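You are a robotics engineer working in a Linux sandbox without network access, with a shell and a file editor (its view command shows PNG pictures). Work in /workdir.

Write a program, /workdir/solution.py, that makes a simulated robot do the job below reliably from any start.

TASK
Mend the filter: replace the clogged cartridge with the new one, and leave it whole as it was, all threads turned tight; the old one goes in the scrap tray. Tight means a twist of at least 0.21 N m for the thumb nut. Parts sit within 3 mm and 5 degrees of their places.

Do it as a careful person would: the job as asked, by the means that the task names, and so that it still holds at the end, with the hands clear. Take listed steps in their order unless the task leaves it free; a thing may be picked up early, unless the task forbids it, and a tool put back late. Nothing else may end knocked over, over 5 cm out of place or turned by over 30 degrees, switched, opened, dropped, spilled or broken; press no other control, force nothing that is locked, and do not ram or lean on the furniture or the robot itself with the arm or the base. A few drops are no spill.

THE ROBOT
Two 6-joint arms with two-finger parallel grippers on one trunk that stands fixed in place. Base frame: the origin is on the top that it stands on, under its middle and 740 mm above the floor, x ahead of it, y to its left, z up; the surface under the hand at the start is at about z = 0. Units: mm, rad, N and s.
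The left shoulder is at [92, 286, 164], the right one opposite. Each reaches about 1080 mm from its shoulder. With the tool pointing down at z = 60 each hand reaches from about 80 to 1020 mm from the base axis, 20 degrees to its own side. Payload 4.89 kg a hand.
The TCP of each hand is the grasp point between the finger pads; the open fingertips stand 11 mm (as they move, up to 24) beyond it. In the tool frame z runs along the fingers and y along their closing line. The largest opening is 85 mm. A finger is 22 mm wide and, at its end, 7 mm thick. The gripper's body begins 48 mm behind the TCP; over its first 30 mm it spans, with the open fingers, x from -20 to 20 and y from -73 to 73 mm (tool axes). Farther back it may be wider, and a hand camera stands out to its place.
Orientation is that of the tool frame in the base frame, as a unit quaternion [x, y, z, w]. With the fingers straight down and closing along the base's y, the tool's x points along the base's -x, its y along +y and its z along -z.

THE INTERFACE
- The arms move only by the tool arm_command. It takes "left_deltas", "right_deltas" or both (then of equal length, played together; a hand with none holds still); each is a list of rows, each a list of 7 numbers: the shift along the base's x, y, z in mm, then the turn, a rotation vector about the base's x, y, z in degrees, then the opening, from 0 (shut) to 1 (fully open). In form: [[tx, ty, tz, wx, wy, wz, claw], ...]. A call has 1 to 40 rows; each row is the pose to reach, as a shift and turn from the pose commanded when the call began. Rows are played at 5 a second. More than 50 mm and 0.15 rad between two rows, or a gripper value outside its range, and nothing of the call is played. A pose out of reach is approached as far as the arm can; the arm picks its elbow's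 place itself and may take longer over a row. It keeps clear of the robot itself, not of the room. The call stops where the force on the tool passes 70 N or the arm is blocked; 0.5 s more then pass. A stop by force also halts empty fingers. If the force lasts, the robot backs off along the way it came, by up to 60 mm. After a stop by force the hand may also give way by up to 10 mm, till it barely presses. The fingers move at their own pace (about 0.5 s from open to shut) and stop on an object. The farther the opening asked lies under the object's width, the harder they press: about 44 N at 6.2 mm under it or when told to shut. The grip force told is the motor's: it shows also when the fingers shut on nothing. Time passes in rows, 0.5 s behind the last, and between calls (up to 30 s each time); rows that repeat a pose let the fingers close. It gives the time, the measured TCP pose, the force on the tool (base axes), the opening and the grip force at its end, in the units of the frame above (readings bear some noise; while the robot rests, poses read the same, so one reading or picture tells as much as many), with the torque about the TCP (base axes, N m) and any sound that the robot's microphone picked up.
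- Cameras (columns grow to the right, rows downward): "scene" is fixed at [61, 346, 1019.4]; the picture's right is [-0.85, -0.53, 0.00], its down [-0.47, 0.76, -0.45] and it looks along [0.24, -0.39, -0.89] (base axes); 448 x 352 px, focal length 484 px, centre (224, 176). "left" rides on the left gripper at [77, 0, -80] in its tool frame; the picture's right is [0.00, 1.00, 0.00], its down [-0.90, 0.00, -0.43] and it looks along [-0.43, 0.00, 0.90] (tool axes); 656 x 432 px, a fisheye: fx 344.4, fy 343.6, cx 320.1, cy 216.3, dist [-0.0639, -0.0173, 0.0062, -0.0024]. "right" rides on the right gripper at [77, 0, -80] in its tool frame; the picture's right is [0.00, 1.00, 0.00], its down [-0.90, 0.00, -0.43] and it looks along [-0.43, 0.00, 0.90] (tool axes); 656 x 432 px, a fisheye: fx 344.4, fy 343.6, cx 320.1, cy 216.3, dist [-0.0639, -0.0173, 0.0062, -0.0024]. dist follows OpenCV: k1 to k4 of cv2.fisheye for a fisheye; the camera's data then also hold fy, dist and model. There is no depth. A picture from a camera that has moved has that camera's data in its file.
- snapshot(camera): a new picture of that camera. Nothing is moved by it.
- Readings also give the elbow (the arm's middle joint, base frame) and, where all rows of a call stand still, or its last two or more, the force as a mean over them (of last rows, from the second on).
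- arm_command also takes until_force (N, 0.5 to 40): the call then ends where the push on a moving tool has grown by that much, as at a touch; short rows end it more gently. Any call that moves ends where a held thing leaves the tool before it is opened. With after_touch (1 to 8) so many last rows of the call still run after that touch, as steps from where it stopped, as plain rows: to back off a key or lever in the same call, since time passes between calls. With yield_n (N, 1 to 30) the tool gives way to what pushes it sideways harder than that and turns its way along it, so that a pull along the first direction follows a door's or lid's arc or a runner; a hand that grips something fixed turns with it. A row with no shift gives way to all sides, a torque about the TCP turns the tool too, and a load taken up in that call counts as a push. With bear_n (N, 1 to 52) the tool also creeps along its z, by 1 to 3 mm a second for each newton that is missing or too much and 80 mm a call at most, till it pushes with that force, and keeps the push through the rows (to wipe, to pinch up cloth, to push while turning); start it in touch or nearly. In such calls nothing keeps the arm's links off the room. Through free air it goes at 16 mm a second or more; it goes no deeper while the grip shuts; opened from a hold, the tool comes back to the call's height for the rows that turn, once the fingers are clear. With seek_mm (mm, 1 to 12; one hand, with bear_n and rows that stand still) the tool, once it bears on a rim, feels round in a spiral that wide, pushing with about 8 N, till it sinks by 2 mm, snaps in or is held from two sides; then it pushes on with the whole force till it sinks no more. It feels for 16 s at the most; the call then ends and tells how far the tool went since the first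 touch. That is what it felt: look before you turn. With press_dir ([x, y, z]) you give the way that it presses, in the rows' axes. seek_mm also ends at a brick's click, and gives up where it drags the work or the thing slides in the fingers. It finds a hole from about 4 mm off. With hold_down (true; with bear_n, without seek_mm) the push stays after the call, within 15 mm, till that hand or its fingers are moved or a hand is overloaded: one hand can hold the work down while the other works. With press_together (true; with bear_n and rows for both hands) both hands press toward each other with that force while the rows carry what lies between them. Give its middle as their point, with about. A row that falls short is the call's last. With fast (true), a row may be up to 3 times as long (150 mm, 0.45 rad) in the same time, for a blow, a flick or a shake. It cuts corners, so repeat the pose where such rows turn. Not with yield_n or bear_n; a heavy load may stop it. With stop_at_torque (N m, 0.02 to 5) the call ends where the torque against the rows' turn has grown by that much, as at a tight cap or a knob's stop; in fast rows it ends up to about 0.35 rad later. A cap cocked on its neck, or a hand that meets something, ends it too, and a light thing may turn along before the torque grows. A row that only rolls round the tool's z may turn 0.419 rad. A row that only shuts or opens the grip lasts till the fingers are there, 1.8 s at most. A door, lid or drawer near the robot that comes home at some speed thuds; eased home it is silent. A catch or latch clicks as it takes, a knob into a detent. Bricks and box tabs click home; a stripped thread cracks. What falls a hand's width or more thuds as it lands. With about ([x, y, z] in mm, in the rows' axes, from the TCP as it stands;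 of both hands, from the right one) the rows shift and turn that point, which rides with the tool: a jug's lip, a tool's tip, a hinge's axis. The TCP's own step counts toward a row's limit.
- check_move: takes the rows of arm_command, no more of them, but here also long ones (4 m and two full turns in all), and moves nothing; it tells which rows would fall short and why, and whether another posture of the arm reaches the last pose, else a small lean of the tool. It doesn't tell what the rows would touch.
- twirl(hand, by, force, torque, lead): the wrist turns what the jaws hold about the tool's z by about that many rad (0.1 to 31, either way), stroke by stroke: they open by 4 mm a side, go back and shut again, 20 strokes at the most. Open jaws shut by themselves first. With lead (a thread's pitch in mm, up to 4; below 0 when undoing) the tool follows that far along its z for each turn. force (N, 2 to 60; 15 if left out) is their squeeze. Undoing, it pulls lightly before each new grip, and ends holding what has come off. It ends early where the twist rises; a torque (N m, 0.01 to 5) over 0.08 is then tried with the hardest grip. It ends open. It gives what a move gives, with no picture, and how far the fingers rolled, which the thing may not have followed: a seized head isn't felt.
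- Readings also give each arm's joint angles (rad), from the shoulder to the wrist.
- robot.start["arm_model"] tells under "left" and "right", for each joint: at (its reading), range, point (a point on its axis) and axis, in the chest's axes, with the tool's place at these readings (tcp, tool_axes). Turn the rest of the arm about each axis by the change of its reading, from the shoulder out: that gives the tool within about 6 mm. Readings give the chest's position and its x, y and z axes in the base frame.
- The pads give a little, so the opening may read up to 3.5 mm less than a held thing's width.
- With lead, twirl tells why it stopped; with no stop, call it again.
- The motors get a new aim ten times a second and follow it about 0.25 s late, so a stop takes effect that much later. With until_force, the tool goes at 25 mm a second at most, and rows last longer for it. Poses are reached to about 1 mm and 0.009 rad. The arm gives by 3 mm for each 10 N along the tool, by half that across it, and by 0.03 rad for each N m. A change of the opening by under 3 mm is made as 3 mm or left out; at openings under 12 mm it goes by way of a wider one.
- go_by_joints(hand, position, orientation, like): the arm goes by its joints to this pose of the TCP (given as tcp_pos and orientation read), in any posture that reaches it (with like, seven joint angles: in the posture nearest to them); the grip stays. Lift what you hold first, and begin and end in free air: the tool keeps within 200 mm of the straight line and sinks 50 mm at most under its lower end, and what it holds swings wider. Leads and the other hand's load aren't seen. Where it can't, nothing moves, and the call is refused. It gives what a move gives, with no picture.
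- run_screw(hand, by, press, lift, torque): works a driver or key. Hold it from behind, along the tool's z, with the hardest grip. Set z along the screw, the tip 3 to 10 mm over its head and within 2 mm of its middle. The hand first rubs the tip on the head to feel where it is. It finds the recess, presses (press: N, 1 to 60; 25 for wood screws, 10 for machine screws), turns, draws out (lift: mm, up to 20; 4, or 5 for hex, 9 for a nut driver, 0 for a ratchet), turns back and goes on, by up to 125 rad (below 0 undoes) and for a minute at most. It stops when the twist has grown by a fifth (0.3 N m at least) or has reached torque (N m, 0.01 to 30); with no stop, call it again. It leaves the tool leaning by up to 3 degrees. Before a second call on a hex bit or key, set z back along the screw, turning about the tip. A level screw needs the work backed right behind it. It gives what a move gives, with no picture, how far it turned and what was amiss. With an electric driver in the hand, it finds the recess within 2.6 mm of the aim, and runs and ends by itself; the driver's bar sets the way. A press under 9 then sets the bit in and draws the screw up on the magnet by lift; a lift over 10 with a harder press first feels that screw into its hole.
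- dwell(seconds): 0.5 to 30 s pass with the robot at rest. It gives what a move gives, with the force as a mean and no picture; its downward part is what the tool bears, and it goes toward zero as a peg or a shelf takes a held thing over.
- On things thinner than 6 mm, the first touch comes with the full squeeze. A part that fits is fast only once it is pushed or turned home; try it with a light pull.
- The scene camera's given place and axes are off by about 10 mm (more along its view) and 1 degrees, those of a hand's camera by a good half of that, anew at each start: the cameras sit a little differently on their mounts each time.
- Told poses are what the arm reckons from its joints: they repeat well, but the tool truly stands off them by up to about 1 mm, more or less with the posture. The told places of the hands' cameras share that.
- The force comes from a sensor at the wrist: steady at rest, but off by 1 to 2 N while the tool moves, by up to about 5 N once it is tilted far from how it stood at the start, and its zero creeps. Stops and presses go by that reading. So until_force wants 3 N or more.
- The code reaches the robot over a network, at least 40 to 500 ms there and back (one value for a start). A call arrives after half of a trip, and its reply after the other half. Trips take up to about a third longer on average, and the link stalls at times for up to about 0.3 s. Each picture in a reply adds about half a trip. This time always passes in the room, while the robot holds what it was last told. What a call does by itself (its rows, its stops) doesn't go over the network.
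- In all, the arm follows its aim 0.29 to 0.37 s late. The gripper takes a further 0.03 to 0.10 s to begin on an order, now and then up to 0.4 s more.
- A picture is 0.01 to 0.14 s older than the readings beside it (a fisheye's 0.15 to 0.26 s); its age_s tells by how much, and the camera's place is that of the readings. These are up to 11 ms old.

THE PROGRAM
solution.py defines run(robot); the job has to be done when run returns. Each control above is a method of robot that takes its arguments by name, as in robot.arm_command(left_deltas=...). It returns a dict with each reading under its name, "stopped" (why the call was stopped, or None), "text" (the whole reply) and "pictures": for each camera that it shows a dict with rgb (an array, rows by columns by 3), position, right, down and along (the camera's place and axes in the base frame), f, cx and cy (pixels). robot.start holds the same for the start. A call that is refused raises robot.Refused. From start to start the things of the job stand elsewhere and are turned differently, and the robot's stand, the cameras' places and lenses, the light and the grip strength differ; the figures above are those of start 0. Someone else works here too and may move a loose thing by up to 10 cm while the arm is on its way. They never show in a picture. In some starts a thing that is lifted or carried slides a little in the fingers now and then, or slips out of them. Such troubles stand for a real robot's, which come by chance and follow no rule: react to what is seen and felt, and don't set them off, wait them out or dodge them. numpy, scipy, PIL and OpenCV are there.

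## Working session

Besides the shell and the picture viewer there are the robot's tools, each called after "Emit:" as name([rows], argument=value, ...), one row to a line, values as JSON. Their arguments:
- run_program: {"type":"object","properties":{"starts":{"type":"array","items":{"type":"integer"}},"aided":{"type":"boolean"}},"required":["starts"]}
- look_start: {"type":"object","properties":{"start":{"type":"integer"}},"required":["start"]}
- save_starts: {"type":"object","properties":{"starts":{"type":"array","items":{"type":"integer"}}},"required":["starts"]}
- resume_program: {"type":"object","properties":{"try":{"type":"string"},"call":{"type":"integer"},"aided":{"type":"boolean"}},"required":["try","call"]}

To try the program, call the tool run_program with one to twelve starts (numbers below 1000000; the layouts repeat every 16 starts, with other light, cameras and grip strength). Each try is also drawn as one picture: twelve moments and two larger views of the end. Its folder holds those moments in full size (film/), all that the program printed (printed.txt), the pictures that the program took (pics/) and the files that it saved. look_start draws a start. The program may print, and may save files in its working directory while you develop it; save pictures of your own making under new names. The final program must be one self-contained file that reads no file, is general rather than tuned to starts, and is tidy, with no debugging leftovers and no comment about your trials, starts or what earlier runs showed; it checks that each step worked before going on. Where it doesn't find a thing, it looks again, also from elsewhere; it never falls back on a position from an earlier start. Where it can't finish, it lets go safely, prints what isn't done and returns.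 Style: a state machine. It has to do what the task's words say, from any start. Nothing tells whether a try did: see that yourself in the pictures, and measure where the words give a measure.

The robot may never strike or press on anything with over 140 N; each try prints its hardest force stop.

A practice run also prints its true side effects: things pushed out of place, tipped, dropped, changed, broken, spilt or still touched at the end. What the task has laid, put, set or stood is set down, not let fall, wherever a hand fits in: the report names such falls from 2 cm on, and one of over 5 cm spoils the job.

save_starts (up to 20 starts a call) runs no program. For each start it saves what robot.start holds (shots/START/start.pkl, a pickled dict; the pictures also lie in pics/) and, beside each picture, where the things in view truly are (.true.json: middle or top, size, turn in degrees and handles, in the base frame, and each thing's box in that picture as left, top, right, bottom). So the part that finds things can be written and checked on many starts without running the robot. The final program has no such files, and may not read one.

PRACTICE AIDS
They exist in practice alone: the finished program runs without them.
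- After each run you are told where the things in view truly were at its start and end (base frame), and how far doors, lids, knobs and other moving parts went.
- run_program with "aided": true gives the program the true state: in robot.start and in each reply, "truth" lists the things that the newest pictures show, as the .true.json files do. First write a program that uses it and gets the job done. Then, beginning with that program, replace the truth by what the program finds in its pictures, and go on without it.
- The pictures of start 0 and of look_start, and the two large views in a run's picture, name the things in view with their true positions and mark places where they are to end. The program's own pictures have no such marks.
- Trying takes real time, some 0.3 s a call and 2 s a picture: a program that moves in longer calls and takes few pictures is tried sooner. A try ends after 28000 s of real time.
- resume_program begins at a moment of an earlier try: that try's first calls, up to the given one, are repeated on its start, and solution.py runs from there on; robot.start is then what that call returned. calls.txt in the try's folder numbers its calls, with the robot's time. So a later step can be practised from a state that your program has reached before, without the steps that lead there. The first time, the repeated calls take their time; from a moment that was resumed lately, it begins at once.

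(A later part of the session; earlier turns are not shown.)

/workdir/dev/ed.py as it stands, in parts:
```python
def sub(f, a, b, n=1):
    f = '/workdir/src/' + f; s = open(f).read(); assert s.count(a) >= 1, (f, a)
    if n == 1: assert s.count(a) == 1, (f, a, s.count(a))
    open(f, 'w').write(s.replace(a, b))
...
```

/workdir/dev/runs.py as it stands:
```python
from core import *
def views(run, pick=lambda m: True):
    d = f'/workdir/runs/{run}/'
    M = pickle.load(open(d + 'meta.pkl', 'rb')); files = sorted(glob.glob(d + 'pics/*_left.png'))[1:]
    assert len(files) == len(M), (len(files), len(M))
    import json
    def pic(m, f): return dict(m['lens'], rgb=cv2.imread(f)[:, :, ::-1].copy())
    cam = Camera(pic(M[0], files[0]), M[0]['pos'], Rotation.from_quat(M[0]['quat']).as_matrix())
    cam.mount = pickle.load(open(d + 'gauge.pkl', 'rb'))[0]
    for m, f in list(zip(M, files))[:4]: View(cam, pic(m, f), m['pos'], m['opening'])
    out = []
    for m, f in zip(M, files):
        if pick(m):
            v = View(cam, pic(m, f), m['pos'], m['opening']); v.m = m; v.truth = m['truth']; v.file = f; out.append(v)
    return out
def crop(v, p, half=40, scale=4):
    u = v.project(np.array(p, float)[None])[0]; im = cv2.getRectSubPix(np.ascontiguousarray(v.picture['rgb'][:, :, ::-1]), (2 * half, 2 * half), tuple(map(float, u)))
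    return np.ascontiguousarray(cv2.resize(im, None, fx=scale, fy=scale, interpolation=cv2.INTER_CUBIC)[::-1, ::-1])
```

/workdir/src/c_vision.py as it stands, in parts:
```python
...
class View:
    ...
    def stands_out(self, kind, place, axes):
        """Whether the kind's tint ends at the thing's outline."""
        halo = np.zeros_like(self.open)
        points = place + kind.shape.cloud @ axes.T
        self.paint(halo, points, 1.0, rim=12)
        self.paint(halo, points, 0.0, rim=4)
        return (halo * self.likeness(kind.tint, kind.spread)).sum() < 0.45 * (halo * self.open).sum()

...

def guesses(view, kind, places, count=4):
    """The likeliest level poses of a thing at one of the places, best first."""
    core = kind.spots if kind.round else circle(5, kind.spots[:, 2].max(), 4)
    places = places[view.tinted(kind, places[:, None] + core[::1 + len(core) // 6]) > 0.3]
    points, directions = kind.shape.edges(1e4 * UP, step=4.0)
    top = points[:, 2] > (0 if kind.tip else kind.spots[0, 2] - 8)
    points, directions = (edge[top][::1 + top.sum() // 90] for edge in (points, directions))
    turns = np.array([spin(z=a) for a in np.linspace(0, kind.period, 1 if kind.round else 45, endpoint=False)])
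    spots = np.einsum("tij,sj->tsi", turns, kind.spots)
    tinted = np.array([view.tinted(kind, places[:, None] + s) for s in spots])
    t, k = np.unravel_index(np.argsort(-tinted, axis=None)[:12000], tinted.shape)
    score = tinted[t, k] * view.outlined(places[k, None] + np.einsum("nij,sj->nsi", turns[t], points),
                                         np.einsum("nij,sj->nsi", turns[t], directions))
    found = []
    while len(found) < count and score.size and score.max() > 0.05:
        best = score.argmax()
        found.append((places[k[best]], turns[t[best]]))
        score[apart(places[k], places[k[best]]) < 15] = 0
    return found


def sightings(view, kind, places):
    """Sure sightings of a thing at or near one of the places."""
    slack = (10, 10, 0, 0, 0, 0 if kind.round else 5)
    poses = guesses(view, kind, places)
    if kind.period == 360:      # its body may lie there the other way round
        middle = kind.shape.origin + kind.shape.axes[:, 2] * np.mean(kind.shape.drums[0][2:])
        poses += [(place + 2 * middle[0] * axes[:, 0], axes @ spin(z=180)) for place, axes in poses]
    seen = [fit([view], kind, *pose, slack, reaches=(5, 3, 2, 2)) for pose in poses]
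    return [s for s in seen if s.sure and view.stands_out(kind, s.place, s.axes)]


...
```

```bash
cd /workdir && sed -n 1,290p src/g_job.py
```

```text
# ---------------------------------------------------------------------------- the job

class Goal(Enum):
    TABLE = "set aside"
    TRAY = "put in the scrap tray"
    SEAT = "fitted"
    TIGHT = "turned tight"


class State(Enum):
    SURVEY = auto()
    GAUGE = auto()
    TAKE_STOCK = auto()
    LOCATE = auto()
    SEARCH = auto()
    MAKE_ROOM = auto()
    GRIP = auto()
    UNSCREW = auto()
    CARRY = auto()
    PUT_DOWN = auto()
    SCREW = auto()
    TIGHTEN = auto()
    NEXT_STEP = auto()
    INSPECT = auto()
    RECOVER = auto()
    GIVE_UP = auto()
    DONE = auto()


LOOKOUTS = [np.array([x, y, 380.0]) for x, y in ((380, 300), (270, 160), (230, -40), (370, -130))]
STOWED = Pose(np.array([420.0, -480.0, 420.0]))
HOVER = 70.0                # the height over a grasp from which a thing is measured
THREAD = 6.5                # a nut's travel on its stud
STROKE_LEAD = 2 * Hand.ROLL / 360       # the thread's pitch is 1 mm
NUT_LOOSE = 37.0            # the opening that clears a nut between strokes
TIGHT = 0.35                # N m; 0.21 is asked, the rest covers the sensor's noise
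MOST_TROUBLES, MOST_STATES = 6, 70      # in one step


class Job:
    """The state machine. Each state is the method of its name, and returns the next state."""

    def __init__(self, robot):
        self.refused = robot.Refused
        self.hand, self.idle_hand = Hand(robot, "left"), Hand(robot, "right")
        self.snapshot = lambda: robot.snapshot(camera="left")["pictures"]["left"]
        self.camera = Camera(robot.start["pictures"]["left"], self.hand.tcp, self.hand.axes)
        self.table = Table()
        self.filter, self.frame, self.views = None, np.zeros((0, 3)), []

        nuts = [Thing(f"{name} thumb nut", NUT, np.array([0, side * STUD_Y, 185]))
                for name, side in (("left", 1), ("right", -1))]
        shell = [Thing("yoke", YOKE, 173 * UP), Thing("bell", BELL, 24 * UP),
                 Thing("screen", SCREEN, 24 * UP), Thing("end cap", CAP, 104 * UP)]
        self.old, self.new = Thing("clogged cartridge", CLOGGED, 24 * UP), Thing("new cartridge", NEW, 24 * UP)
        self.tray = Thing("scrap tray", TRAY)
        self.parts = [*nuts, *shell, self.old]
        self.things = [*self.parts, self.new, self.tray]
        self.steps = [(thing, Goal.TABLE) for thing in nuts + shell]
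        self.steps += [(self.old, Goal.TRAY), (self.new, Goal.SEAT)]
        self.steps += [(thing, Goal.SEAT) for thing in reversed(nuts + shell)]
        self.steps += [(nuts[k], Goal.TIGHT) for k in (1, 0, 1)] + [(self.old, Goal.TRAY)]

        self.started = False        # all things have been found
        self.holding = False        # the step's thing hangs in the fingers
        self.regrip = False         # it has to be set aside and taken anew
        self.landing = None         # place and turn of the descent to come
        self.lookouts = None        # what is left of the current search
        self.troubles, self.states = [], 0

    def run(self):
        state = State.SURVEY
        while state is not State.DONE:
            self.states += 1
            try:
                state = getattr(self, state.name.lower())()
            except (Trouble, self.refused) as trouble:
                self.troubles.append(str(trouble))
                state = State.RECOVER
            if state is not State.DONE and (len(self.troubles) > MOST_TROUBLES or self.states > MOST_STATES):
                state = State.GIVE_UP

    # ---- helpers

    @property
    def thing(self):
        return self.steps[0][0]

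    @property
    def goal(self):
        return self.steps[0][1]

    def others(self, thing):
        return [other for other in self.things if other is not thing and other.place is not None]

    def obstacles(self):
        return np.vstack([self.frame, *(other.cloud() for other in self.others(self.thing))])

    def planner(self):
        return Planner(self.hand, self.table, self.obstacles(), self.load())

    def parking(self, thing):
        spare = any(other.upright is SCREEN and other.place[2] > 10 for other in self.others(self.thing))
        return self.planner().parking(thing, spare)

    def load(self):
        return self.thing.cloud_in_hand()[::7] if self.holding else np.zeros((0, 3))

    def lift_clear(self, towards=None):
        """Rise to the height at which the hand can cross to a pose, and tell the rest of the way."""
        top, *rest = self.planner().route(towards or self.hand.aim)
        if top.place[2] > self.hand.aim.place[2] + 1:
            self.hand.rise(top.place[2])
        return rest

    def cross(self, pose):
        """Go over everything to above a pose."""
        self.hand.move(*(p.but(gap=0 if self.holding else pose.gap) for p in self.lift_clear(pose)), rest=1)
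        self.check_grip()

    def go(self, pose):
        """Bring the empty hand to a pose, from above."""
        hand = self.hand
        if apart(pose.place, hand.aim.place) > 6 or abs(pose.yaw - hand.aim.yaw) + abs(pose.pitch - hand.aim.pitch) > 5:
            self.cross(pose)
        elif pose.place[2] > hand.aim.place[2] + 1:
            hand.rise(pose.place[2])
        level = pose.at(hand.aim.place[2])
        if apart(level.place, hand.aim.place) + abs(level.yaw - hand.aim.yaw) + abs(level.gap - hand.aim.gap) > 0.1:
            hand.move(level, rest=1)
        if pose.place[2] < hand.aim.place[2] - 1 and hand.feel_down(pose.place[2]):
            self.thing.barred += (pose,)
            raise Trouble(f"the hand met something on its way to the {self.thing.name}")

    def check_grip(self):
        if self.holding and not self.hand.grips(self.thing.hold):
            raise Trouble(f"the {self.thing.name} has left the fingers")

    def look(self):
        return View(self.camera, self.snapshot(), self.hand.tcp, float(self.hand.read("opening")))

    def look_from(self, pose):
        self.cross(pose)
        return self.past_load(self.look())

    def past_load(self, view):
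        if self.holding:
            view.paint(view.open, view.tcp + self.load() @ view.axes.T, 0.0, rim=6)
        return view

    def spot(self, thing, views):
        """Note where the pictures agree on showing a thing."""
        if self.started and thing is not self.tray:
            seen = [s for view in views for s in self.strays(thing, view)]
        else:
            seen = [s for view in views for s in sightings(view, thing.kind, around(view.tcp * [1, 1, 0], 330))]

        def votes(one):
            credit = 1.0 if self.table.ground[self.table.index(one.place)] < 170 else 0.3
            near = [s for s in seen if s.kind is one.kind and apart(s.place, one.place) < 12] if len(views) > 1 else []
            return credit * sum(s.quality * s.tinted * max(s.evidence, 1) for s in (one, *near))

        if seen:
            thing.note(max(seen, key=votes))
        return bool(seen)

    def strays(self, thing, view):
        """Sightings of a part in the filter, or standing or fallen where nothing else is known to be."""
        upright, table = thing.upright, self.table
        places = around(view.tcp * [1, 1, 0], 330)
        taken = (table.stamp(self.obstacles()) > 10) | (table.ground > 170)
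        places = places[~taken[table.index(places)]]
        seen = sightings(view, upright, around(thing.seat, 70 if upright is NUT else 30))
        seen += sightings(view, upright, places)
        if upright.tint == TRAY.tint:       # the tray and the filter's foot can pass for a fallen grey part
            for cloud in (self.tray.cloud(), self.frame[self.frame[:, 2] < 10]):
                view.paint(view.open, cloud, 0.0, rim=1)
        seen += [s for tip in upright.rests for s in sightings(view, tipped(upright, tip), places)]
        twins = [other.place for other in self.others(thing) if other.upright is upright]
        return [s for s in seen if all(np.linalg.norm(s.place - place) > 20 for place in twins)]

    def hunt(self, thing):
        """Look for a thing from one place after another: round the hand first, then over the whole table."""
        hand = self.hand
        if self.lookouts is None:
            here = hand.aim.at(320).place
            poses = [(here, turn) for turn in (0, 120, -120)] + [(p, 0) for p in here + circle(130, 0, 4)]
            poses += [(p, turn) for turn in (0, -100) for p in LOOKOUTS]
            self.lookouts = (Pose(place, hand.swing(place) + turn) for place, turn in poses)
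        for pose in self.lookouts:
            if self.spot_from(pose, thing):
                above = Pose(thing.place, hand.swing(thing.place)).at(300)
                if not thing.tip or self.spot_from(above, thing):       # only from there do both its ends show
                    return
        raise Trouble(f"the {thing.name} is nowhere to be seen")

    def spot_from(self, pose, thing):
        if not self.planner().in_reach(pose):
            return False
        view = self.look_from(pose)
        self.table.carve(view)
        return self.spot(thing, [view])

    def on_stud(self, thing):
        return thing.kind is NUT and apart(thing.place, thing.seat) < 3 and thing.place[2] > thing.seat[2] - 4

    def in_tray(self, place, rim):
        x, y, z = (place - self.tray.place) @ spin(z=self.tray.turn)
        return abs(x) < 63 - rim and abs(y) < 53 - rim and z < 8

    def arrived(self, view, seen):
        """Whether the step's thing is seen to stand where the step wants it."""
        thing, place = self.thing, seen.place
        if lean(seen.axes) > 5 or thing.in_the_way or (thing.fell and self.goal is not Goal.TABLE):
            return False
        if self.goal is Goal.TRAY:
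            view.paint(view.open, thing.cloud(), 0.0, rim=3)
            return self.in_tray(place, 24) and view.bare(place + circle(34, 0, 40)) < 0.5
        if thing.tip:
            return False
        if self.goal is Goal.TABLE:
            return place[2] < 3 and not self.in_tray(place, 0)
        square = thing.kind.round or abs(wrap(thing.turn - heading(self.filter.axes), 180)) < 4
        return square and apart(place, thing.seat) < 3 and abs(place[2] - thing.seat[2]) < 3

    def gauge_hold(self, view):
        """Measure how the held thing has slid or tipped in the fingers; false if it can't be made out."""
        thing, hold, axes = self.thing, self.thing.hold, self.hand.aim.axes
        level = spin(z=self.hand.aim.yaw)
        own = level @ spin(z=-hold.angle)
        slack = np.array([0.5, 3, 5, 2, 0, 0.5] if hold.angle % 180 else [3, 0.5, 5, 0, 2, 0])
        foot, reaches = view.tcp + axes @ hold.offset, (14, 10, 8, 6, 4, 3, 2, 2)
        seen = fit([view], thing.kind, foot, own, slack, reaches=reaches)
        ahead, _, up = seen.axes[:, 2] @ level
        tip = np.degrees(np.arctan2(ahead, up))
        if abs(tip) < 3.5:
            seen, tip = fit([view], thing.kind, foot, own, slack * [1, 1, 1, 0, 0, 0], reaches=reaches), 0.0
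        if seen.quality < 0.28:
            return False
        slid = (seen.place - foot) @ axes
        slid[abs(slid) < (2.5, np.inf, 1.2)] = 0        # no more than the measure's own error
        thing.hold = replace(hold, pitch=self.hand.aim.pitch + tip, offset=hold.offset + slid)
        return True

    def foot(self):
        return self.hand.tcp + self.hand.aim.axes @ self.thing.hold.offset

    def let_go(self):
        self.hand.set_gap(self.thing.hold.gap if self.thing.hold else 85)
        self.holding = self.regrip = False

    def wind_back(self, z, yaw):
        """Let go of the nut on its stud, and roll the wrist to where the next stroke begins."""
        hand = self.hand
        loose = Pose(self.thing.seat, hand.aim.yaw, gap=NUT_LOOSE).at(z)
        hand.move(hand.aim.but(gap=NUT_LOOSE), loose, loose.but(yaw=yaw), turn=hand.QUICK_ROLL, rest=2)

    def pinch(self):
        self.hand.set_gap(0)
        if not self.hand.grips(self.thing.hold):
            raise Trouble(f"the {self.thing.name} isn't between the fingers")

    # ---- states

    def survey(self):
        """Stow the other arm, look over the table and find the filter."""
        self.idle_hand.move(STOWED)
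        yaw = (0, -50, 50)[len(self.troubles) % 3]
        self.views = [self.look_from(Pose(place, yaw)) for place in LOOKOUTS]
        seen = [spot_filter(view, view.tcp * [1, 1, 0], 330) for view in self.views]
        self.filter = max(filter(None, seen), key=lambda s: s.quality, default=None)
        if not self.filter:
            raise Trouble("the filter is nowhere to be seen")
        return State.GAUGE

    def gauge(self):
        """Look at the filter from four sides: that gives its pose and the error of the camera's mount."""
        hand, near = self.hand, []
        over = Pose(self.filter.place).at(270)
        self.cross(over)
        hand.move(over)
        for turn in (-135, -45, 45, 135):
            hand.move(over.but(yaw=hand.swing(over.place) + turn), turn=hand.QUICK_ROLL, rest=1)
            near.append(self.look())
        whole = gauge_filter([view for view in self.views if view.shows(self.filter.place + 185 * UP)], near, self.filter)
        if not whole:
            self.camera.mount = np.zeros(6)
            raise Trouble("the filter can't be made out from close by")
        self.filter, self.camera.mount = whole, whole.mount
        self.frame = whole.place + FRAME.cloud @ whole.axes.T
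```

```bash
cd /workdir && sed -n 290,560p src/g_job.py; cat dev/t19.py; cat dev/build.sh; cat dev/inject2.py; cat dev/hook.py
```

```text
        self.frame = whole.place + FRAME.cloud @ whole.axes.T
        for thing in (*self.parts, self.new):
            thing.seat = whole.place + whole.axes @ thing.seat
        for thing in self.parts:
            thing.move_to(thing.seat, thing.turn if thing.kind.round else heading(whole.axes))
        self.views += near
        for view in self.views:
            self.table.carve(view)
        self.table.find_edges()
        self.table.explain(self.frame)
        return State.TAKE_STOCK

    def take_stock(self):
        """Find the new cartridge and the tray before anything is taken apart."""
        for thing in (self.new, self.tray):
            self.lookouts = None
            if not self.spot(thing, self.views):
                self.hunt(thing)
            self.table.explain(thing.cloud())
        self.table.fence(self.idle_hand.base, 235)
        self.started, self.lookouts, self.troubles = True, None, []
        return State.LOCATE

    def locate(self):
        """Measure the step's thing from just above, and choose what to do with it."""
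        thing = self.thing
        grasp = self.planner().grasp(thing)
        if not grasp:
            return State.MAKE_ROOM
        thing.hold, thing.turn = grasp
        before = thing.place, thing.turn
        self.go(self.hand.unwound(thing.grasp_pose()).raised(HOVER))
        view = self.look()
        seen = measure(view, thing.kind, thing.place, thing.turn)
        if not seen:
            thing.barred += (self.hand.aim,)
            return State.SEARCH
        thing.note(seen)
        if apart(thing.place, before[0]) > 6 or abs(thing.turn - before[1]) > 5:
            return State.LOCATE
        self.lookouts = None
        if self.goal in (Goal.SEAT, Goal.TIGHT) and self.on_stud(thing):
            down = thing.place[2] < thing.seat[2] + 2.5
            return State.TIGHTEN if down and self.goal is Goal.TIGHT else State.SCREW
        return State.NEXT_STEP if self.arrived(view, seen) else State.GRIP

    def search(self):
        self.hunt(self.thing)
        return State.LOCATE

    def make_room(self):
        """No hold is to be had: first set aside what stands next to the thing, else look at it afresh."""
        thing = self.thing
        if self.goal is Goal.TRAY and self.in_tray(thing.place, 20):
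            return State.NEXT_STEP
        loose = [other for other in self.others(thing) if other.place[2] < 10 and other is not self.tray
                 and not other.in_the_way and apart(other.cloud(), thing.place).min() < 80]
        thing.barred = ()
        if not loose:
            return State.SEARCH
        nearest = min(loose, key=lambda other: apart(other.cloud(), thing.place).min())
        nearest.in_the_way = True
        self.steps.insert(0, (nearest, Goal.TABLE))
        return State.LOCATE

    def grip(self):
        """Come down round the thing, see that it is still there, and shut the fingers."""
        thing, hand = self.thing, self.hand
        if self.on_stud(thing):
            thing.place = thing.seat * [1, 1, 0] + thing.place[2] * UP
        self.go(hand.unwound(thing.grasp_pose()))
        seen = fit([self.look()], thing.kind, thing.place, spin(z=thing.turn), (4, 4, 0, 0, 0, 0))
        if seen.quality < (0.2 if thing.tip else 0.28) or apart(seen.place, thing.place) > 3.5:
            thing.barred += (hand.aim,)
            return State.LOCATE
        if self.on_stud(thing):
            return State.UNSCREW
        self.pinch()
        self.holding = True
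        return State.CARRY

    def unscrew(self):
        """Turn the nut up its stud, stroke by stroke, till a light pull finds it free."""
        nut, hand = self.thing, self.hand
        middle, z = hand.swing(nut.seat), hand.aim.place[2]
        for _ in range(10):
            self.wind_back(z, middle - hand.ROLL)
            unloaded = hand.read("contact_force")[2]
            self.pinch()
            z = min(z + STROKE_LEAD, nut.seat[2] + THREAD + NUT.grip + 0.5)
            turned = hand.aim.at(z + 0.5).but(yaw=middle + hand.ROLL)
            hand.move(turned, turned.at(z + 2.5), turn=hand.QUICK_ROLL, rest=2)
            if hand.read("contact_force")[2] - unloaded > -2.7:
                self.holding = True
                self.check_grip()
                return State.CARRY
        raise Trouble(f"the {nut.name} doesn't come off")

    def carry(self):
        """Take the held thing to above its goal, and see that both are as expected."""
        thing, goal, planner = self.thing, self.goal, self.planner()
        self.landing = landing = None
        self.lift_clear()
        self.check_grip()
        if thing.tip and not self.regrip:
            goal, righted = Goal.TABLE, thing.righted()
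            landing = self.parking(righted)
            if landing:
                thing.tip, thing.hold, self.regrip = righted.tip, righted.hold, True
        elif goal is Goal.TRAY and not self.regrip:
            landing = planner.landing(thing, self.tray.place + 4 * UP, thing.turn)
        elif goal is not Goal.TABLE and not self.regrip:
            start = thing.seat + (THREAD * UP if thing.kind is NUT else 0)
            landing = planner.landing(thing, start, thing.turn if thing.kind.round else heading(self.filter.axes))
        if not landing:
            goal, landing = Goal.TABLE, self.parking(thing)
        if not landing:
            raise Trouble(f"there is no room to put the {thing.name}")
        self.landing = place, turn = landing
        self.cross(self.hand.unwound(thing.hold.pose(place, turn)))
        view = self.look()
        if not self.gauge_hold(view) and goal is not Goal.TABLE:
            self.regrip = True
            return State.CARRY
        self.past_load(view)
        if goal is Goal.TABLE:
            if view.bare(thing.footprint(place, turn)) < 0.8:
                self.table.block(thing.footprint(place, turn))
                return State.CARRY
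        elif goal is Goal.TRAY:
            seen = fit([view], TRAY, self.tray.place, spin(z=self.tray.turn), (6, 6, 0, 0, 0, 3))
            if seen.quality < 0.2 or seen.tinted < 0.4:
                self.hunt(self.tray)
                return State.CARRY
            self.tray.note(seen)
            self.landing = self.tray.place + 4 * UP, turn
        return State.PUT_DOWN

    def put_down(self):
        """Lower the thing till it touches, and let go only if it has come all the way down."""
        thing, hand, (place, turn) = self.thing, self.hand, self.landing
        pose = hand.unwound(thing.hold.pose(place, turn)).but(gap=0)
        hand.move(pose.at(hand.aim.place[2]))
        fitting = place[2] > 10
        for last_try in (False, True):
            touched = hand.feel_down(pose.place[2] - (8 if fitting else 20))
            self.check_grip()
            gauged = self.gauge_hold(self.look())
            short = self.foot()[2] - place[2]
            if fitting and thing.kind is NUT and short < -4:
                thing.tip = 180.0                       # only upside down does it slide over the thread
                break
            if touched and (short < (3 if fitting else 6) or not (gauged or fitting)):
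                thing.move_to(place, turn)
                thing.tip *= thing.tip > 45             # from less it settles on its foot
                thing.fell = False
                self.let_go()
                return State.LOCATE
            if last_try or not (fitting and touched):
                break
            hand.seek()
        if fitting:
            self.regrip = True
        else:
            self.table.block(thing.footprint(place, turn))
        return State.CARRY

    def screw(self):
        """Run the nut down its stud till the twist rises."""
        nut, hand = self.thing, self.hand
        middle, lowest = hand.swing(nut.seat), nut.seat[2] + NUT.grip
        z = max(nut.place[2] + NUT.grip, lowest)
        self.go(Pose(nut.seat, hand.aim.yaw, gap=NUT.gap).at(z))
        for _ in range(12):
            self.wind_back(z, middle + hand.ROLL)
            self.pinch()
            z = max(z - STROKE_LEAD, lowest)
            if hand.move(hand.aim.at(max(z - 1, lowest)).but(yaw=middle - hand.ROLL), turn=10, stop_at_torque=0.12):
                break
        else:
            return State.UNSCREW
        if z > lowest + 2.5:
            return State.UNSCREW
        self.let_go()
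        nut.place = nut.seat
        return State.LOCATE if self.goal is Goal.TIGHT else State.NEXT_STEP

    def tighten(self):
        """Turn the nut on in small steps till the wrist reads the twist."""
        nut, hand = self.thing, self.hand
        z = nut.seat[2] + NUT.grip
        self.go(Pose(nut.seat, hand.aim.yaw, gap=NUT.gap).at(z))
        self.wind_back(z, hand.swing(nut.seat) + 90)
        unloaded = np.mean(list(hand.twists([hand.aim] * 4)))
        self.pinch()
        latest = deque([0.0] * 3, maxlen=3)
        for twist in hand.twists(hand.aim.way_to(hand.aim.but(yaw=hand.aim.yaw - 150), 1, 3)):
            latest.append(twist - unloaded)
            if np.mean(latest) > TIGHT:
                break
        self.let_go()
        return State.NEXT_STEP if np.mean(latest) > TIGHT else State.SCREW

    def next_step(self):
        self.lift_clear()
        if len(self.steps) == 1:
            return State.INSPECT
        self.steps.pop(0)
        self.troubles, self.states = [], 0
        return State.LOCATE

    def inspect(self):
        """See the filter whole, and leave the hand well above it."""
        over = Pose(self.filter.place).at(300)
        whole = fit([self.look_from(over)], FILTER, self.filter.place, self.filter.axes, (3, 3, 0, 0, 0, 3))
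        self.hand.rise(400)
        good = whole.sure and apart(whole.place, self.filter.place) < 3
        print("The filter is mended." if good else "All steps are done, but the filter doesn't look whole.")
        return State.DONE

    def recover(self):
        """After a trouble: carry on with what is still held, else let go, draw back and look again."""
        self.lookouts = None
        if self.holding and self.hand.grips(self.thing.hold):
            if self.landing and self.landing[0][2] < 1:     # try another spot on the table
                self.table.block(self.thing.footprint(*self.landing))
            return State.CARRY
        lost = self.holding
        self.thing.fell |= lost
        self.let_go()
        self.lift_clear()
        if not self.started:
            return State.TAKE_STOCK if len(self.frame) else State.SURVEY
        return State.SEARCH if lost else State.LOCATE

    def give_up(self):
        """Set down what is held, draw back, and tell what is left."""
        set_down = (self.cross_to_free_spot, lambda: self.hand.feel_down(fingertip(0))) if self.holding else ()
        for wind_up in (*set_down, self.let_go, self.lift_clear):
            try:
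                wind_up()
            except (Trouble, self.refused) as trouble:
                print(f"While drawing back: {trouble}.")
        stuck = f"no headway with the {self.thing.name}"
        print(f"Stopped: {stuck if self.states > MOST_STATES else self.troubles[-1]}.")
        for left in dict.fromkeys(f"Not done: the {thing.name} isn't {goal.value}." for thing, goal in self.steps):
            print(left)
        return State.DONE

    def cross_to_free_spot(self):
        landing = self.parking(self.thing)
        if landing:
            self.cross(self.hand.unwound(self.thing.hold.pose(*landing)))


def run(robot):
    Job(robot).run()
# re-run spot on the search pictures of earlier runs
from runs import *
import sys
class Rb:
    Refused = KeyError
    def __init__(s, st): s.start = st
KEY={'left thumb nut':'nut','right thumb nut':'nut','yoke':'yoke','bell':'bell','screen':'screen','end cap':'cap','clogged cartridge':'clogged','new cartridge':'new cart'}
import collections; C=collections.Counter()
for run in sys.argv[1:]:
    n=int(run.split('start')[1]); st = pickle.load(open(f'/workdir/shots/{n%16}/start.pkl', 'rb'))
    V=views(run, lambda m: m['state'] in('survey','gauge','search'))
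    job=Job(Rb(st)); mount,place,axes=pickle.load(open(f'/workdir/runs/{run}/gauge.pkl','rb'))
    job.camera=V[0].camera
    whole = job.filter = Sighting(FILTER, place, axes, 1, 1, 1, None); job.frame = whole.place + FRAME.cloud @ whole.axes.T
    for t in (*job.parts, job.new): t.seat = whole.place + whole.axes @ t.seat
    job.views=[v for v in V if v.m['state']!='search']
    for v in job.views: job.table.carve(v)
    job.table.find_edges(); job.table.explain(job.frame); job.take_stock()
    M=pickle.load(open(f'/workdir/runs/{run}/meta.pkl','rb')); done=collections.Counter()
    for v in V:
        m=v.m
        if m['state']!='search': continue
        done[m['thing']]+=1
        if done[m['thing']]>5: continue
        for t in job.parts+[job.new]:
            last=[k for k in M if k['call']<=m['call'] and k['thing']==t.name]
            if last: t.place,t.turn,t.tip=last[-1]['place'],last[-1]['turn'],last[-1]['tip']
            elif t is not job.new: t.place=t.seat
            if t.name==m['thing']: job.steps=[(t,Goal.SEAT)]
        t=job.thing; t0=time.time(); job.table.carve(v); r=job.spot(t,[v]); T=tr(v,KEY[t.name],t.place)
        if T and r:
            e=apart(t.cloud().mean(0),T['centre']); tipok=abs(t.tip-T['tilt'])<15 or (t.upright is NUT and t.tip%180==T['tilt']%180)
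            dirok=t.kind.period!=360 or abs(wrap(t.turn-T['yaw']-90))<20
            res='ok' if e<14 and tipok and dirok else 'dir' if e<25 and tipok else 'WRONG'
        else: res='miss' if T else 'WRONG' if r else 'none'
        C[res]+=1
        if res not in('ok','none'): print(run,m['call'],t.name,res,t.place[:2].round(),t.tip,round(t.turn),T and (T['centre'][:2],T['tilt'],T['yaw'],'dist',round(apart(v.tcp,T['centre']))),f'{time.time()-t0:.1f}s')
print(C)
#!/bin/bash
cd /workdir
if [ "$1" = final ]; then cat src/[a-z]_*.py > solution.py; else cat src/[a-z]_*.py dev/hook.py $2 > solution.py; fi
python3 -c "import ast;ast.parse(open('solution.py').read())" && wc -l solution.py

# ======================================================================== DEV: drop things along their real ways
_rng = np.random.default_rng()
_P = {'screen': 1.0, 'bell': 0.35, 'end cap': 0.35, 'clogged cartridge': 0.4, 'new cartridge': 0.4, 'left thumb nut': 0.25, 'right thumb nut': 0.25, 'yoke': 0.2}
_INJ = {n: _rng.choice([0, 1]) if 'cartridge' not in n else 0 for n, p in _P.items() if _rng.random() < p}
_carry = Job.carry
def _carry2(self):
    t, hand = self.thing, self.hand
    if t.name in _INJ and self.holding and not t.tip and ('cartridge' in t.name or _INJ[t.name] == (self.goal is Goal.SEAT)):
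        _INJ.pop(t.name)
        self.lift_clear(); self.check_grip()
        end = t.seat if self.goal is Goal.SEAT else self.tray.place if self.goal is Goal.TRAY else self.parking(t)[0]
        s = _rng.choice([0, _rng.uniform(0.1, 0.7)]); s = s if self.goal is Goal.SEAT else 1 - s
        P = self.planner()
        for _ in range(40):
            place = t.place + s * (end - t.place)
            pose = hand.unwound(Pose(place, hand.swing(place) + _rng.uniform(-120, 120), _rng.uniform(-25, 25))).at(t.kind.grip + 120)
            if 0 < s < 1 or not P.room(pose): pose = pose.at(P.route(pose)[-1].place[2])
            if P.in_reach(pose):
                log('   INJECT', t.name, pose)
                self.cross(pose); hand.move(pose.but(gap=0), step=15, rest=2); hand.set_gap(85); hand.move(hand.aim, rest=3)
                builtins.print('INJECT', t.name, pose.place.round())
                raise Trouble('injected: left the fingers')
        log('   INJECT failed')
    return _carry(self)
Job.carry = _carry2


# ======================================================================== DEV HOOKS
import pickle, time as _time, builtins, traceback
np.set_printoptions(suppress=True, precision=1, linewidth=200)
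_LOG = open('log.txt', 'w'); _META = []; _S = dict(calls=0, state='', job=None, truth=[])
def log(*a): builtins.print(*a, file=_LOG, flush=True)
_KEY = {NUT: 'nut', YOKE: 'yoke', BELL: 'bell', SCREEN: 'screen', CAP: 'cap', NEW: 'new cart', CLOGGED: 'clogged', TRAY: 'tray'}
def _true(kind, near):
    if kind.tip: kind = _S['job'].thing.upright
    t = [t for t in _S['truth'] if _KEY.get(kind, '?') in t['name'] and 'centre' in t]
    if not t: return ''
    t = min(t, key=lambda t: np.linalg.norm(np.array(t['centre']) - near))
    return f"TRUE {t['centre'][:2]} z{t['foot_top_z'][0]} tilt {t['tilt']} yaw {t['yaw']}"
class _Robot:
    def __init__(self, robot): self.r, self.start, self.Refused = robot, robot.start, robot.Refused
    def __getattr__(self, name):
        def call(**kw):
            _S['calls'] += 1
            try: r = getattr(self.r, name)(**kw)
            except self.Refused as e: log('   REFUSED', name, e); raise
            if r.get('truth'): _S['truth'] = r['truth']
            if name == 'check_move':
                if 'every row' not in r['text']: log('   check:', r['text'][:160].replace('\n', ' | '))
            elif name != 'snapshot':
                t = ' | '.join(l for l in r['text'].split('\n') if not l.startswith(('left_', 'right_', 'chest', 't:', 'left joints', 'right joints')))
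                if r['stopped'] or 'reach' in t or 'heard' in t or 'sound' in t or 'seek_mm' in kw or _S['state'] in ('unscrew', 'tighten', 'screw'):
                    log('   call', _S['calls'], 't', r['t'], 'tcp', r['left_tcp_pos'], 'open', r['left_opening'], 'F', r['left_contact_force'], 'Mz', r['left_moment'][2], t[:200], _true(_S['job'].thing.upright, np.array(r['left_tcp_pos'])))
            return r
        return call
def _wrap_state(name):
    f = getattr(Job, name)
    def g(self):
        _S['state'] = name; t0 = _time.process_time()
        log(f"{name.upper()} {self.thing.name}/{self.goal.name} t={self.hand.reply['t']} call={_S['calls']} aim={self.hand.aim.place} yaw={self.hand.aim.yaw:.0f} pitch={self.hand.aim.pitch:.0f} place={self.thing.place} tip={self.thing.tip} turn={self.thing.turn:.0f}")
        try: r = f(self)
        except Trouble as e: log('   TROUBLE', e); builtins.print('T', self.thing.name, self.goal.name, name, 'SLIP' if 'left the' in str(e) else str(e)[:50], self.hand.tcp.round()); raise
        if name == 'carry': log('   landing', self.landing, 'regrip', self.regrip, '->', r.name)
        if name == 'take_stock': log('   new', self.new.place, 'tray', self.tray.place, round(self.tray.turn))
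        if name == 'gauge': log('   filter', self.filter.place, round(heading(self.filter.axes), 2), round(self.filter.quality, 2), self.camera.mount); pickle.dump((self.camera.mount, self.filter.place, self.filter.axes), open('gauge.pkl', 'wb'))
        if name in ('make_room',) or (name, r.name) in (('carry', 'CARRY'), ('put_down', 'CARRY'), ('grip', 'LOCATE'), ('screw', 'UNSCREW'), ('tighten', 'SCREW')): builtins.print('..', self.thing.name, name, '->', r.name)
        return r
    setattr(Job, name, g)
for _s in State:
    if _s is not State.DONE: _wrap_state(_s.name.lower())
_look = Job.look
def _look2(self):
    v = _look(self)
    _META.append(dict(call=_S['calls'], truth=_S['truth'], pos=self.hand.tcp, quat=self.hand.read('orientation'), opening=float(self.hand.read('opening')), state=_S['state'], thing=self.thing.name, goal=self.goal.name, place=self.thing.place, turn=self.thing.turn, aim=(self.hand.aim.yaw, self.hand.aim.pitch), tip=self.thing.tip, hold=self.thing.hold and (self.thing.hold.angle, self.thing.hold.pitch, self.thing.hold.offset), holding=self.holding, lens={k: v.picture[k] for k in v.picture if k != 'rgb'}))
    pickle.dump(_META, open('meta.pkl', 'wb'))
    return v
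Job.look = _look2
_fit = fit
def fit(views, kind, place, axes, slack, *a, **k):
    s = _fit(views, kind, place, axes, slack, *a, **k)
    if _S['state'] not in ('survey', 'gauge', 'take_stock') and k.get('reaches') != (5, 3, 2, 2):
        log(f"   fit#{_S['calls']} {_KEY.get(kind, kind.tip)} {s.place} h {heading(s.axes):.0f} d={s.place - place} lean {lean(s.axes):.1f} q {s.quality:.2f} tint {s.tinted:.2f}", _true(kind, s.place))
    return s
_bare = View.bare
def _bare2(self, p):
    b = _bare(self, p); log(f'   bare {b:.2f}'); return b
View.bare = _bare2
_spot = Job.spot
def _spot2(self, thing, views):
    r = _spot(self, thing, views); log(f"   spot#{_S['calls']}", thing.name, r, thing.place, 'tip', thing.tip, 'turn', round(thing.turn), _true(thing.kind, thing.place if thing.place is not None else np.zeros(3))); return r
Job.spot = _spot2
def run(robot):
    job = _S['job'] = Job(_Robot(robot))
    try: job.run()
    except Exception: log(traceback.format_exc()); raise
    log('END t', job.hand.reply['t'], 'calls', _S['calls'], 'cpu', round(_time.process_time()))
```

```bash
cd /workdir && ls runs | tr '\n' ' ' | tail -c 1500; echo; cat dev/ed.py; cat dev/lg.sh; time python3 dev/t19.py $(ls runs | grep -E '^02[01]_' | grep start) 2>&1 | tail -40
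```

```text
002_start1 003_start0 004_start0 005_start0 006_start0 007_start0 008_start0 009_start0 010_start0 011_start11 012_start1 012_start2 012_start3 012_start4 012_start5 012_start6 013_start10 013_start11 013_start12 013_start13 013_start14 013_start15 013_start6 013_start7 013_start8 013_start9 014_start0 014_start11 014_start5 015_start100 015_start101 015_start102 015_start103 015_start104 015_start105 015_start106 015_start107 015_start108 015_start109 015_start110 015_start111 016_start101 016_start109 016_start112 016_start113 016_start114 016_start115 016_start116 016_start117 016_start118 016_start119 016_start120 016_start121 017_start2 017_start7 018_start13 018_start2 018_start7 019_start1 019_start13 019_start8 020_start109 020_start118 020_start122 020_start123 020_start124 020_start125 020_start126 020_start127 020_start128 020_start129 020_start130 020_start131 021_start0 021_start12 021_start3 021_start4 021_start5 021_start9 
def sub(f, a, b, n=1):
    f = '/workdir/src/' + f; s = open(f).read(); assert s.count(a) >= 1, (f, a)
    if n == 1: assert s.count(a) == 1, (f, a, s.count(a))
    open(f, 'w').write(s.replace(a, b))
def between(f, a, b, new):
    f = '/workdir/src/' + f; s = open(f).read(); i = s.index(a); j = s.index(b, i) if b else len(s)
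    open(f, 'w').write(s[:i] + new + s[j:])
#!/bin/bash
# lg.sh run from-pattern nlines width
awk -v pat="$2" '$0 ~ pat {p=1} p' /workdir/runs/$1/log.txt | grep -v '^   call.*Mz \S*  TRUE' | awk '/check:/{c++; last=$0; next} {if(c){print "   checks", c, substr(last,38,110); c=0}; print}' | sed -e 's/np.float64//g; s/array//g; s/  */ /g; s/stopped in row \([0-9]*\) (left hand): the force on the tool changed by as much.*TRUE/touch TRUE/' | cut -c1-${4:-170} | head -${3:-40}
020_start109 166 screen miss [310.  94.] 0.0 60 ([311.0, 94.0], 0, -85.0, 'dist', 2) 0.8s
020_start109 169 screen miss [310.  94.] 0.0 60 ([311.0, 94.0], 0, -85.0, 'dist', 2) 0.7s
020_start109 172 screen miss [310.  94.] 0.0 60 ([311.0, 94.0], 0, -85.0, 'dist', 2) 0.6s
020_start109 175 screen miss [310.  94.] 0.0 60 ([311.0, 94.0], 0, -85.0, 'dist', 129) 1.0s
020_start127 52 left thumb nut miss [310. 206.] 0.0 45 ([310.0, 83.0], 0, -90.0, 'dist', 168) 0.4s
021_start12 137 bell dir [414. -31.] 90 -5 ([380.0, -28.0], 90, 85.0, 'dist', 153) 0.5s
021_start12 140 bell dir [413. -32.] 90 -5 ([380.0, -28.0], 90, 85.0, 'dist', 34) 0.5s
021_start3 153 screen dir [252. 370.] 90 161 ([266.0, 365.0], 90, -109.0, 'dist', 137) 0.8s
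021_start3 156 screen dir [252. 371.] 90 161 ([266.0, 365.0], 90, -109.0, 'dist', 15) 1.0s
021_start4 360 screen miss [ 568. -100.] 0.0 -45 ([374.0, -28.0], 90, 123.0, 'dist', 106) 0.9s
021_start9 922 end cap dir [ 450. -104.] 132 -135 ([446.0, -107.0], 128, -53.0, 'dist', 1) 0.4s
021_start9 925 end cap dir [ 450. -104.] 132 -135 ([446.0, -107.0], 128, -53.0, 'dist', 6) 0.3s
Counter({'ok': 43, 'miss': 6, 'dir': 6})
real	2m47.027s
user	2m51.280s
sys	0m5.813s
```

```bash
cd /workdir && cp -r src src_v4 && python3 - <<'E'
import sys; sys.path.insert(0,'dev')
from ed import *
sub('c_vision.py', "return [s for s in seen if s.sure and view.stands_out(kind, s.place, s.axes)]", "return [s for s in seen if s.sure and (s.quality > 0.6 or view.stands_out(kind, s.place, s.axes))]")
sub('c_vision.py', "def guesses(view, kind, places, count=4):", "def guesses(view, kind, places, count=8):")
sub('c_vision.py', "[:12000]", "[:40000]")
E
cat dev/runs.py | head -30; dev/build.sh dev; time python3 dev/t19.py 020_start109 020_start127 021_start4 021_start0 021_start5 2>&1 | tail -40
```

```text
from core import *
def views(run, pick=lambda m: True):
    d = f'/workdir/runs/{run}/'
    M = pickle.load(open(d + 'meta.pkl', 'rb')); files = sorted(glob.glob(d + 'pics/*_left.png'))[1:]
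    assert len(files) == len(M), (len(files), len(M))
    import json
    def pic(m, f): return dict(m['lens'], rgb=cv2.imread(f)[:, :, ::-1].copy())
    cam = Camera(pic(M[0], files[0]), M[0]['pos'], Rotation.from_quat(M[0]['quat']).as_matrix())
    cam.mount = pickle.load(open(d + 'gauge.pkl', 'rb'))[0]
    for m, f in list(zip(M, files))[:4]: View(cam, pic(m, f), m['pos'], m['opening'])
    out = []
    for m, f in zip(M, files):
        if pick(m):
            v = View(cam, pic(m, f), m['pos'], m['opening']); v.m = m; v.truth = m['truth']; v.file = f; out.append(v)
    return out
def crop(v, p, half=40, scale=4):
    u = v.project(np.array(p, float)[None])[0]; im = cv2.getRectSubPix(np.ascontiguousarray(v.picture['rgb'][:, :, ::-1]), (2 * half, 2 * half), tuple(map(float, u)))
    return np.ascontiguousarray(cv2.resize(im, None, fx=scale, fy=scale, interpolation=cv2.INTER_CUBIC)[::-1, ::-1])
1487 solution.py
020_start127 52 left thumb nut miss [310. 206.] 0.0 45 ([310.0, 83.0], 0, -90.0, 'dist', 168) 0.8s
Counter({'ok': 31, 'miss': 1})
real	1m34.343s
user	1m28.730s
sys	0m9.003s
```

```bash
cd /workdir && dev/build.sh dev dev/inject2.py
```

```text
1513 solution.py
```

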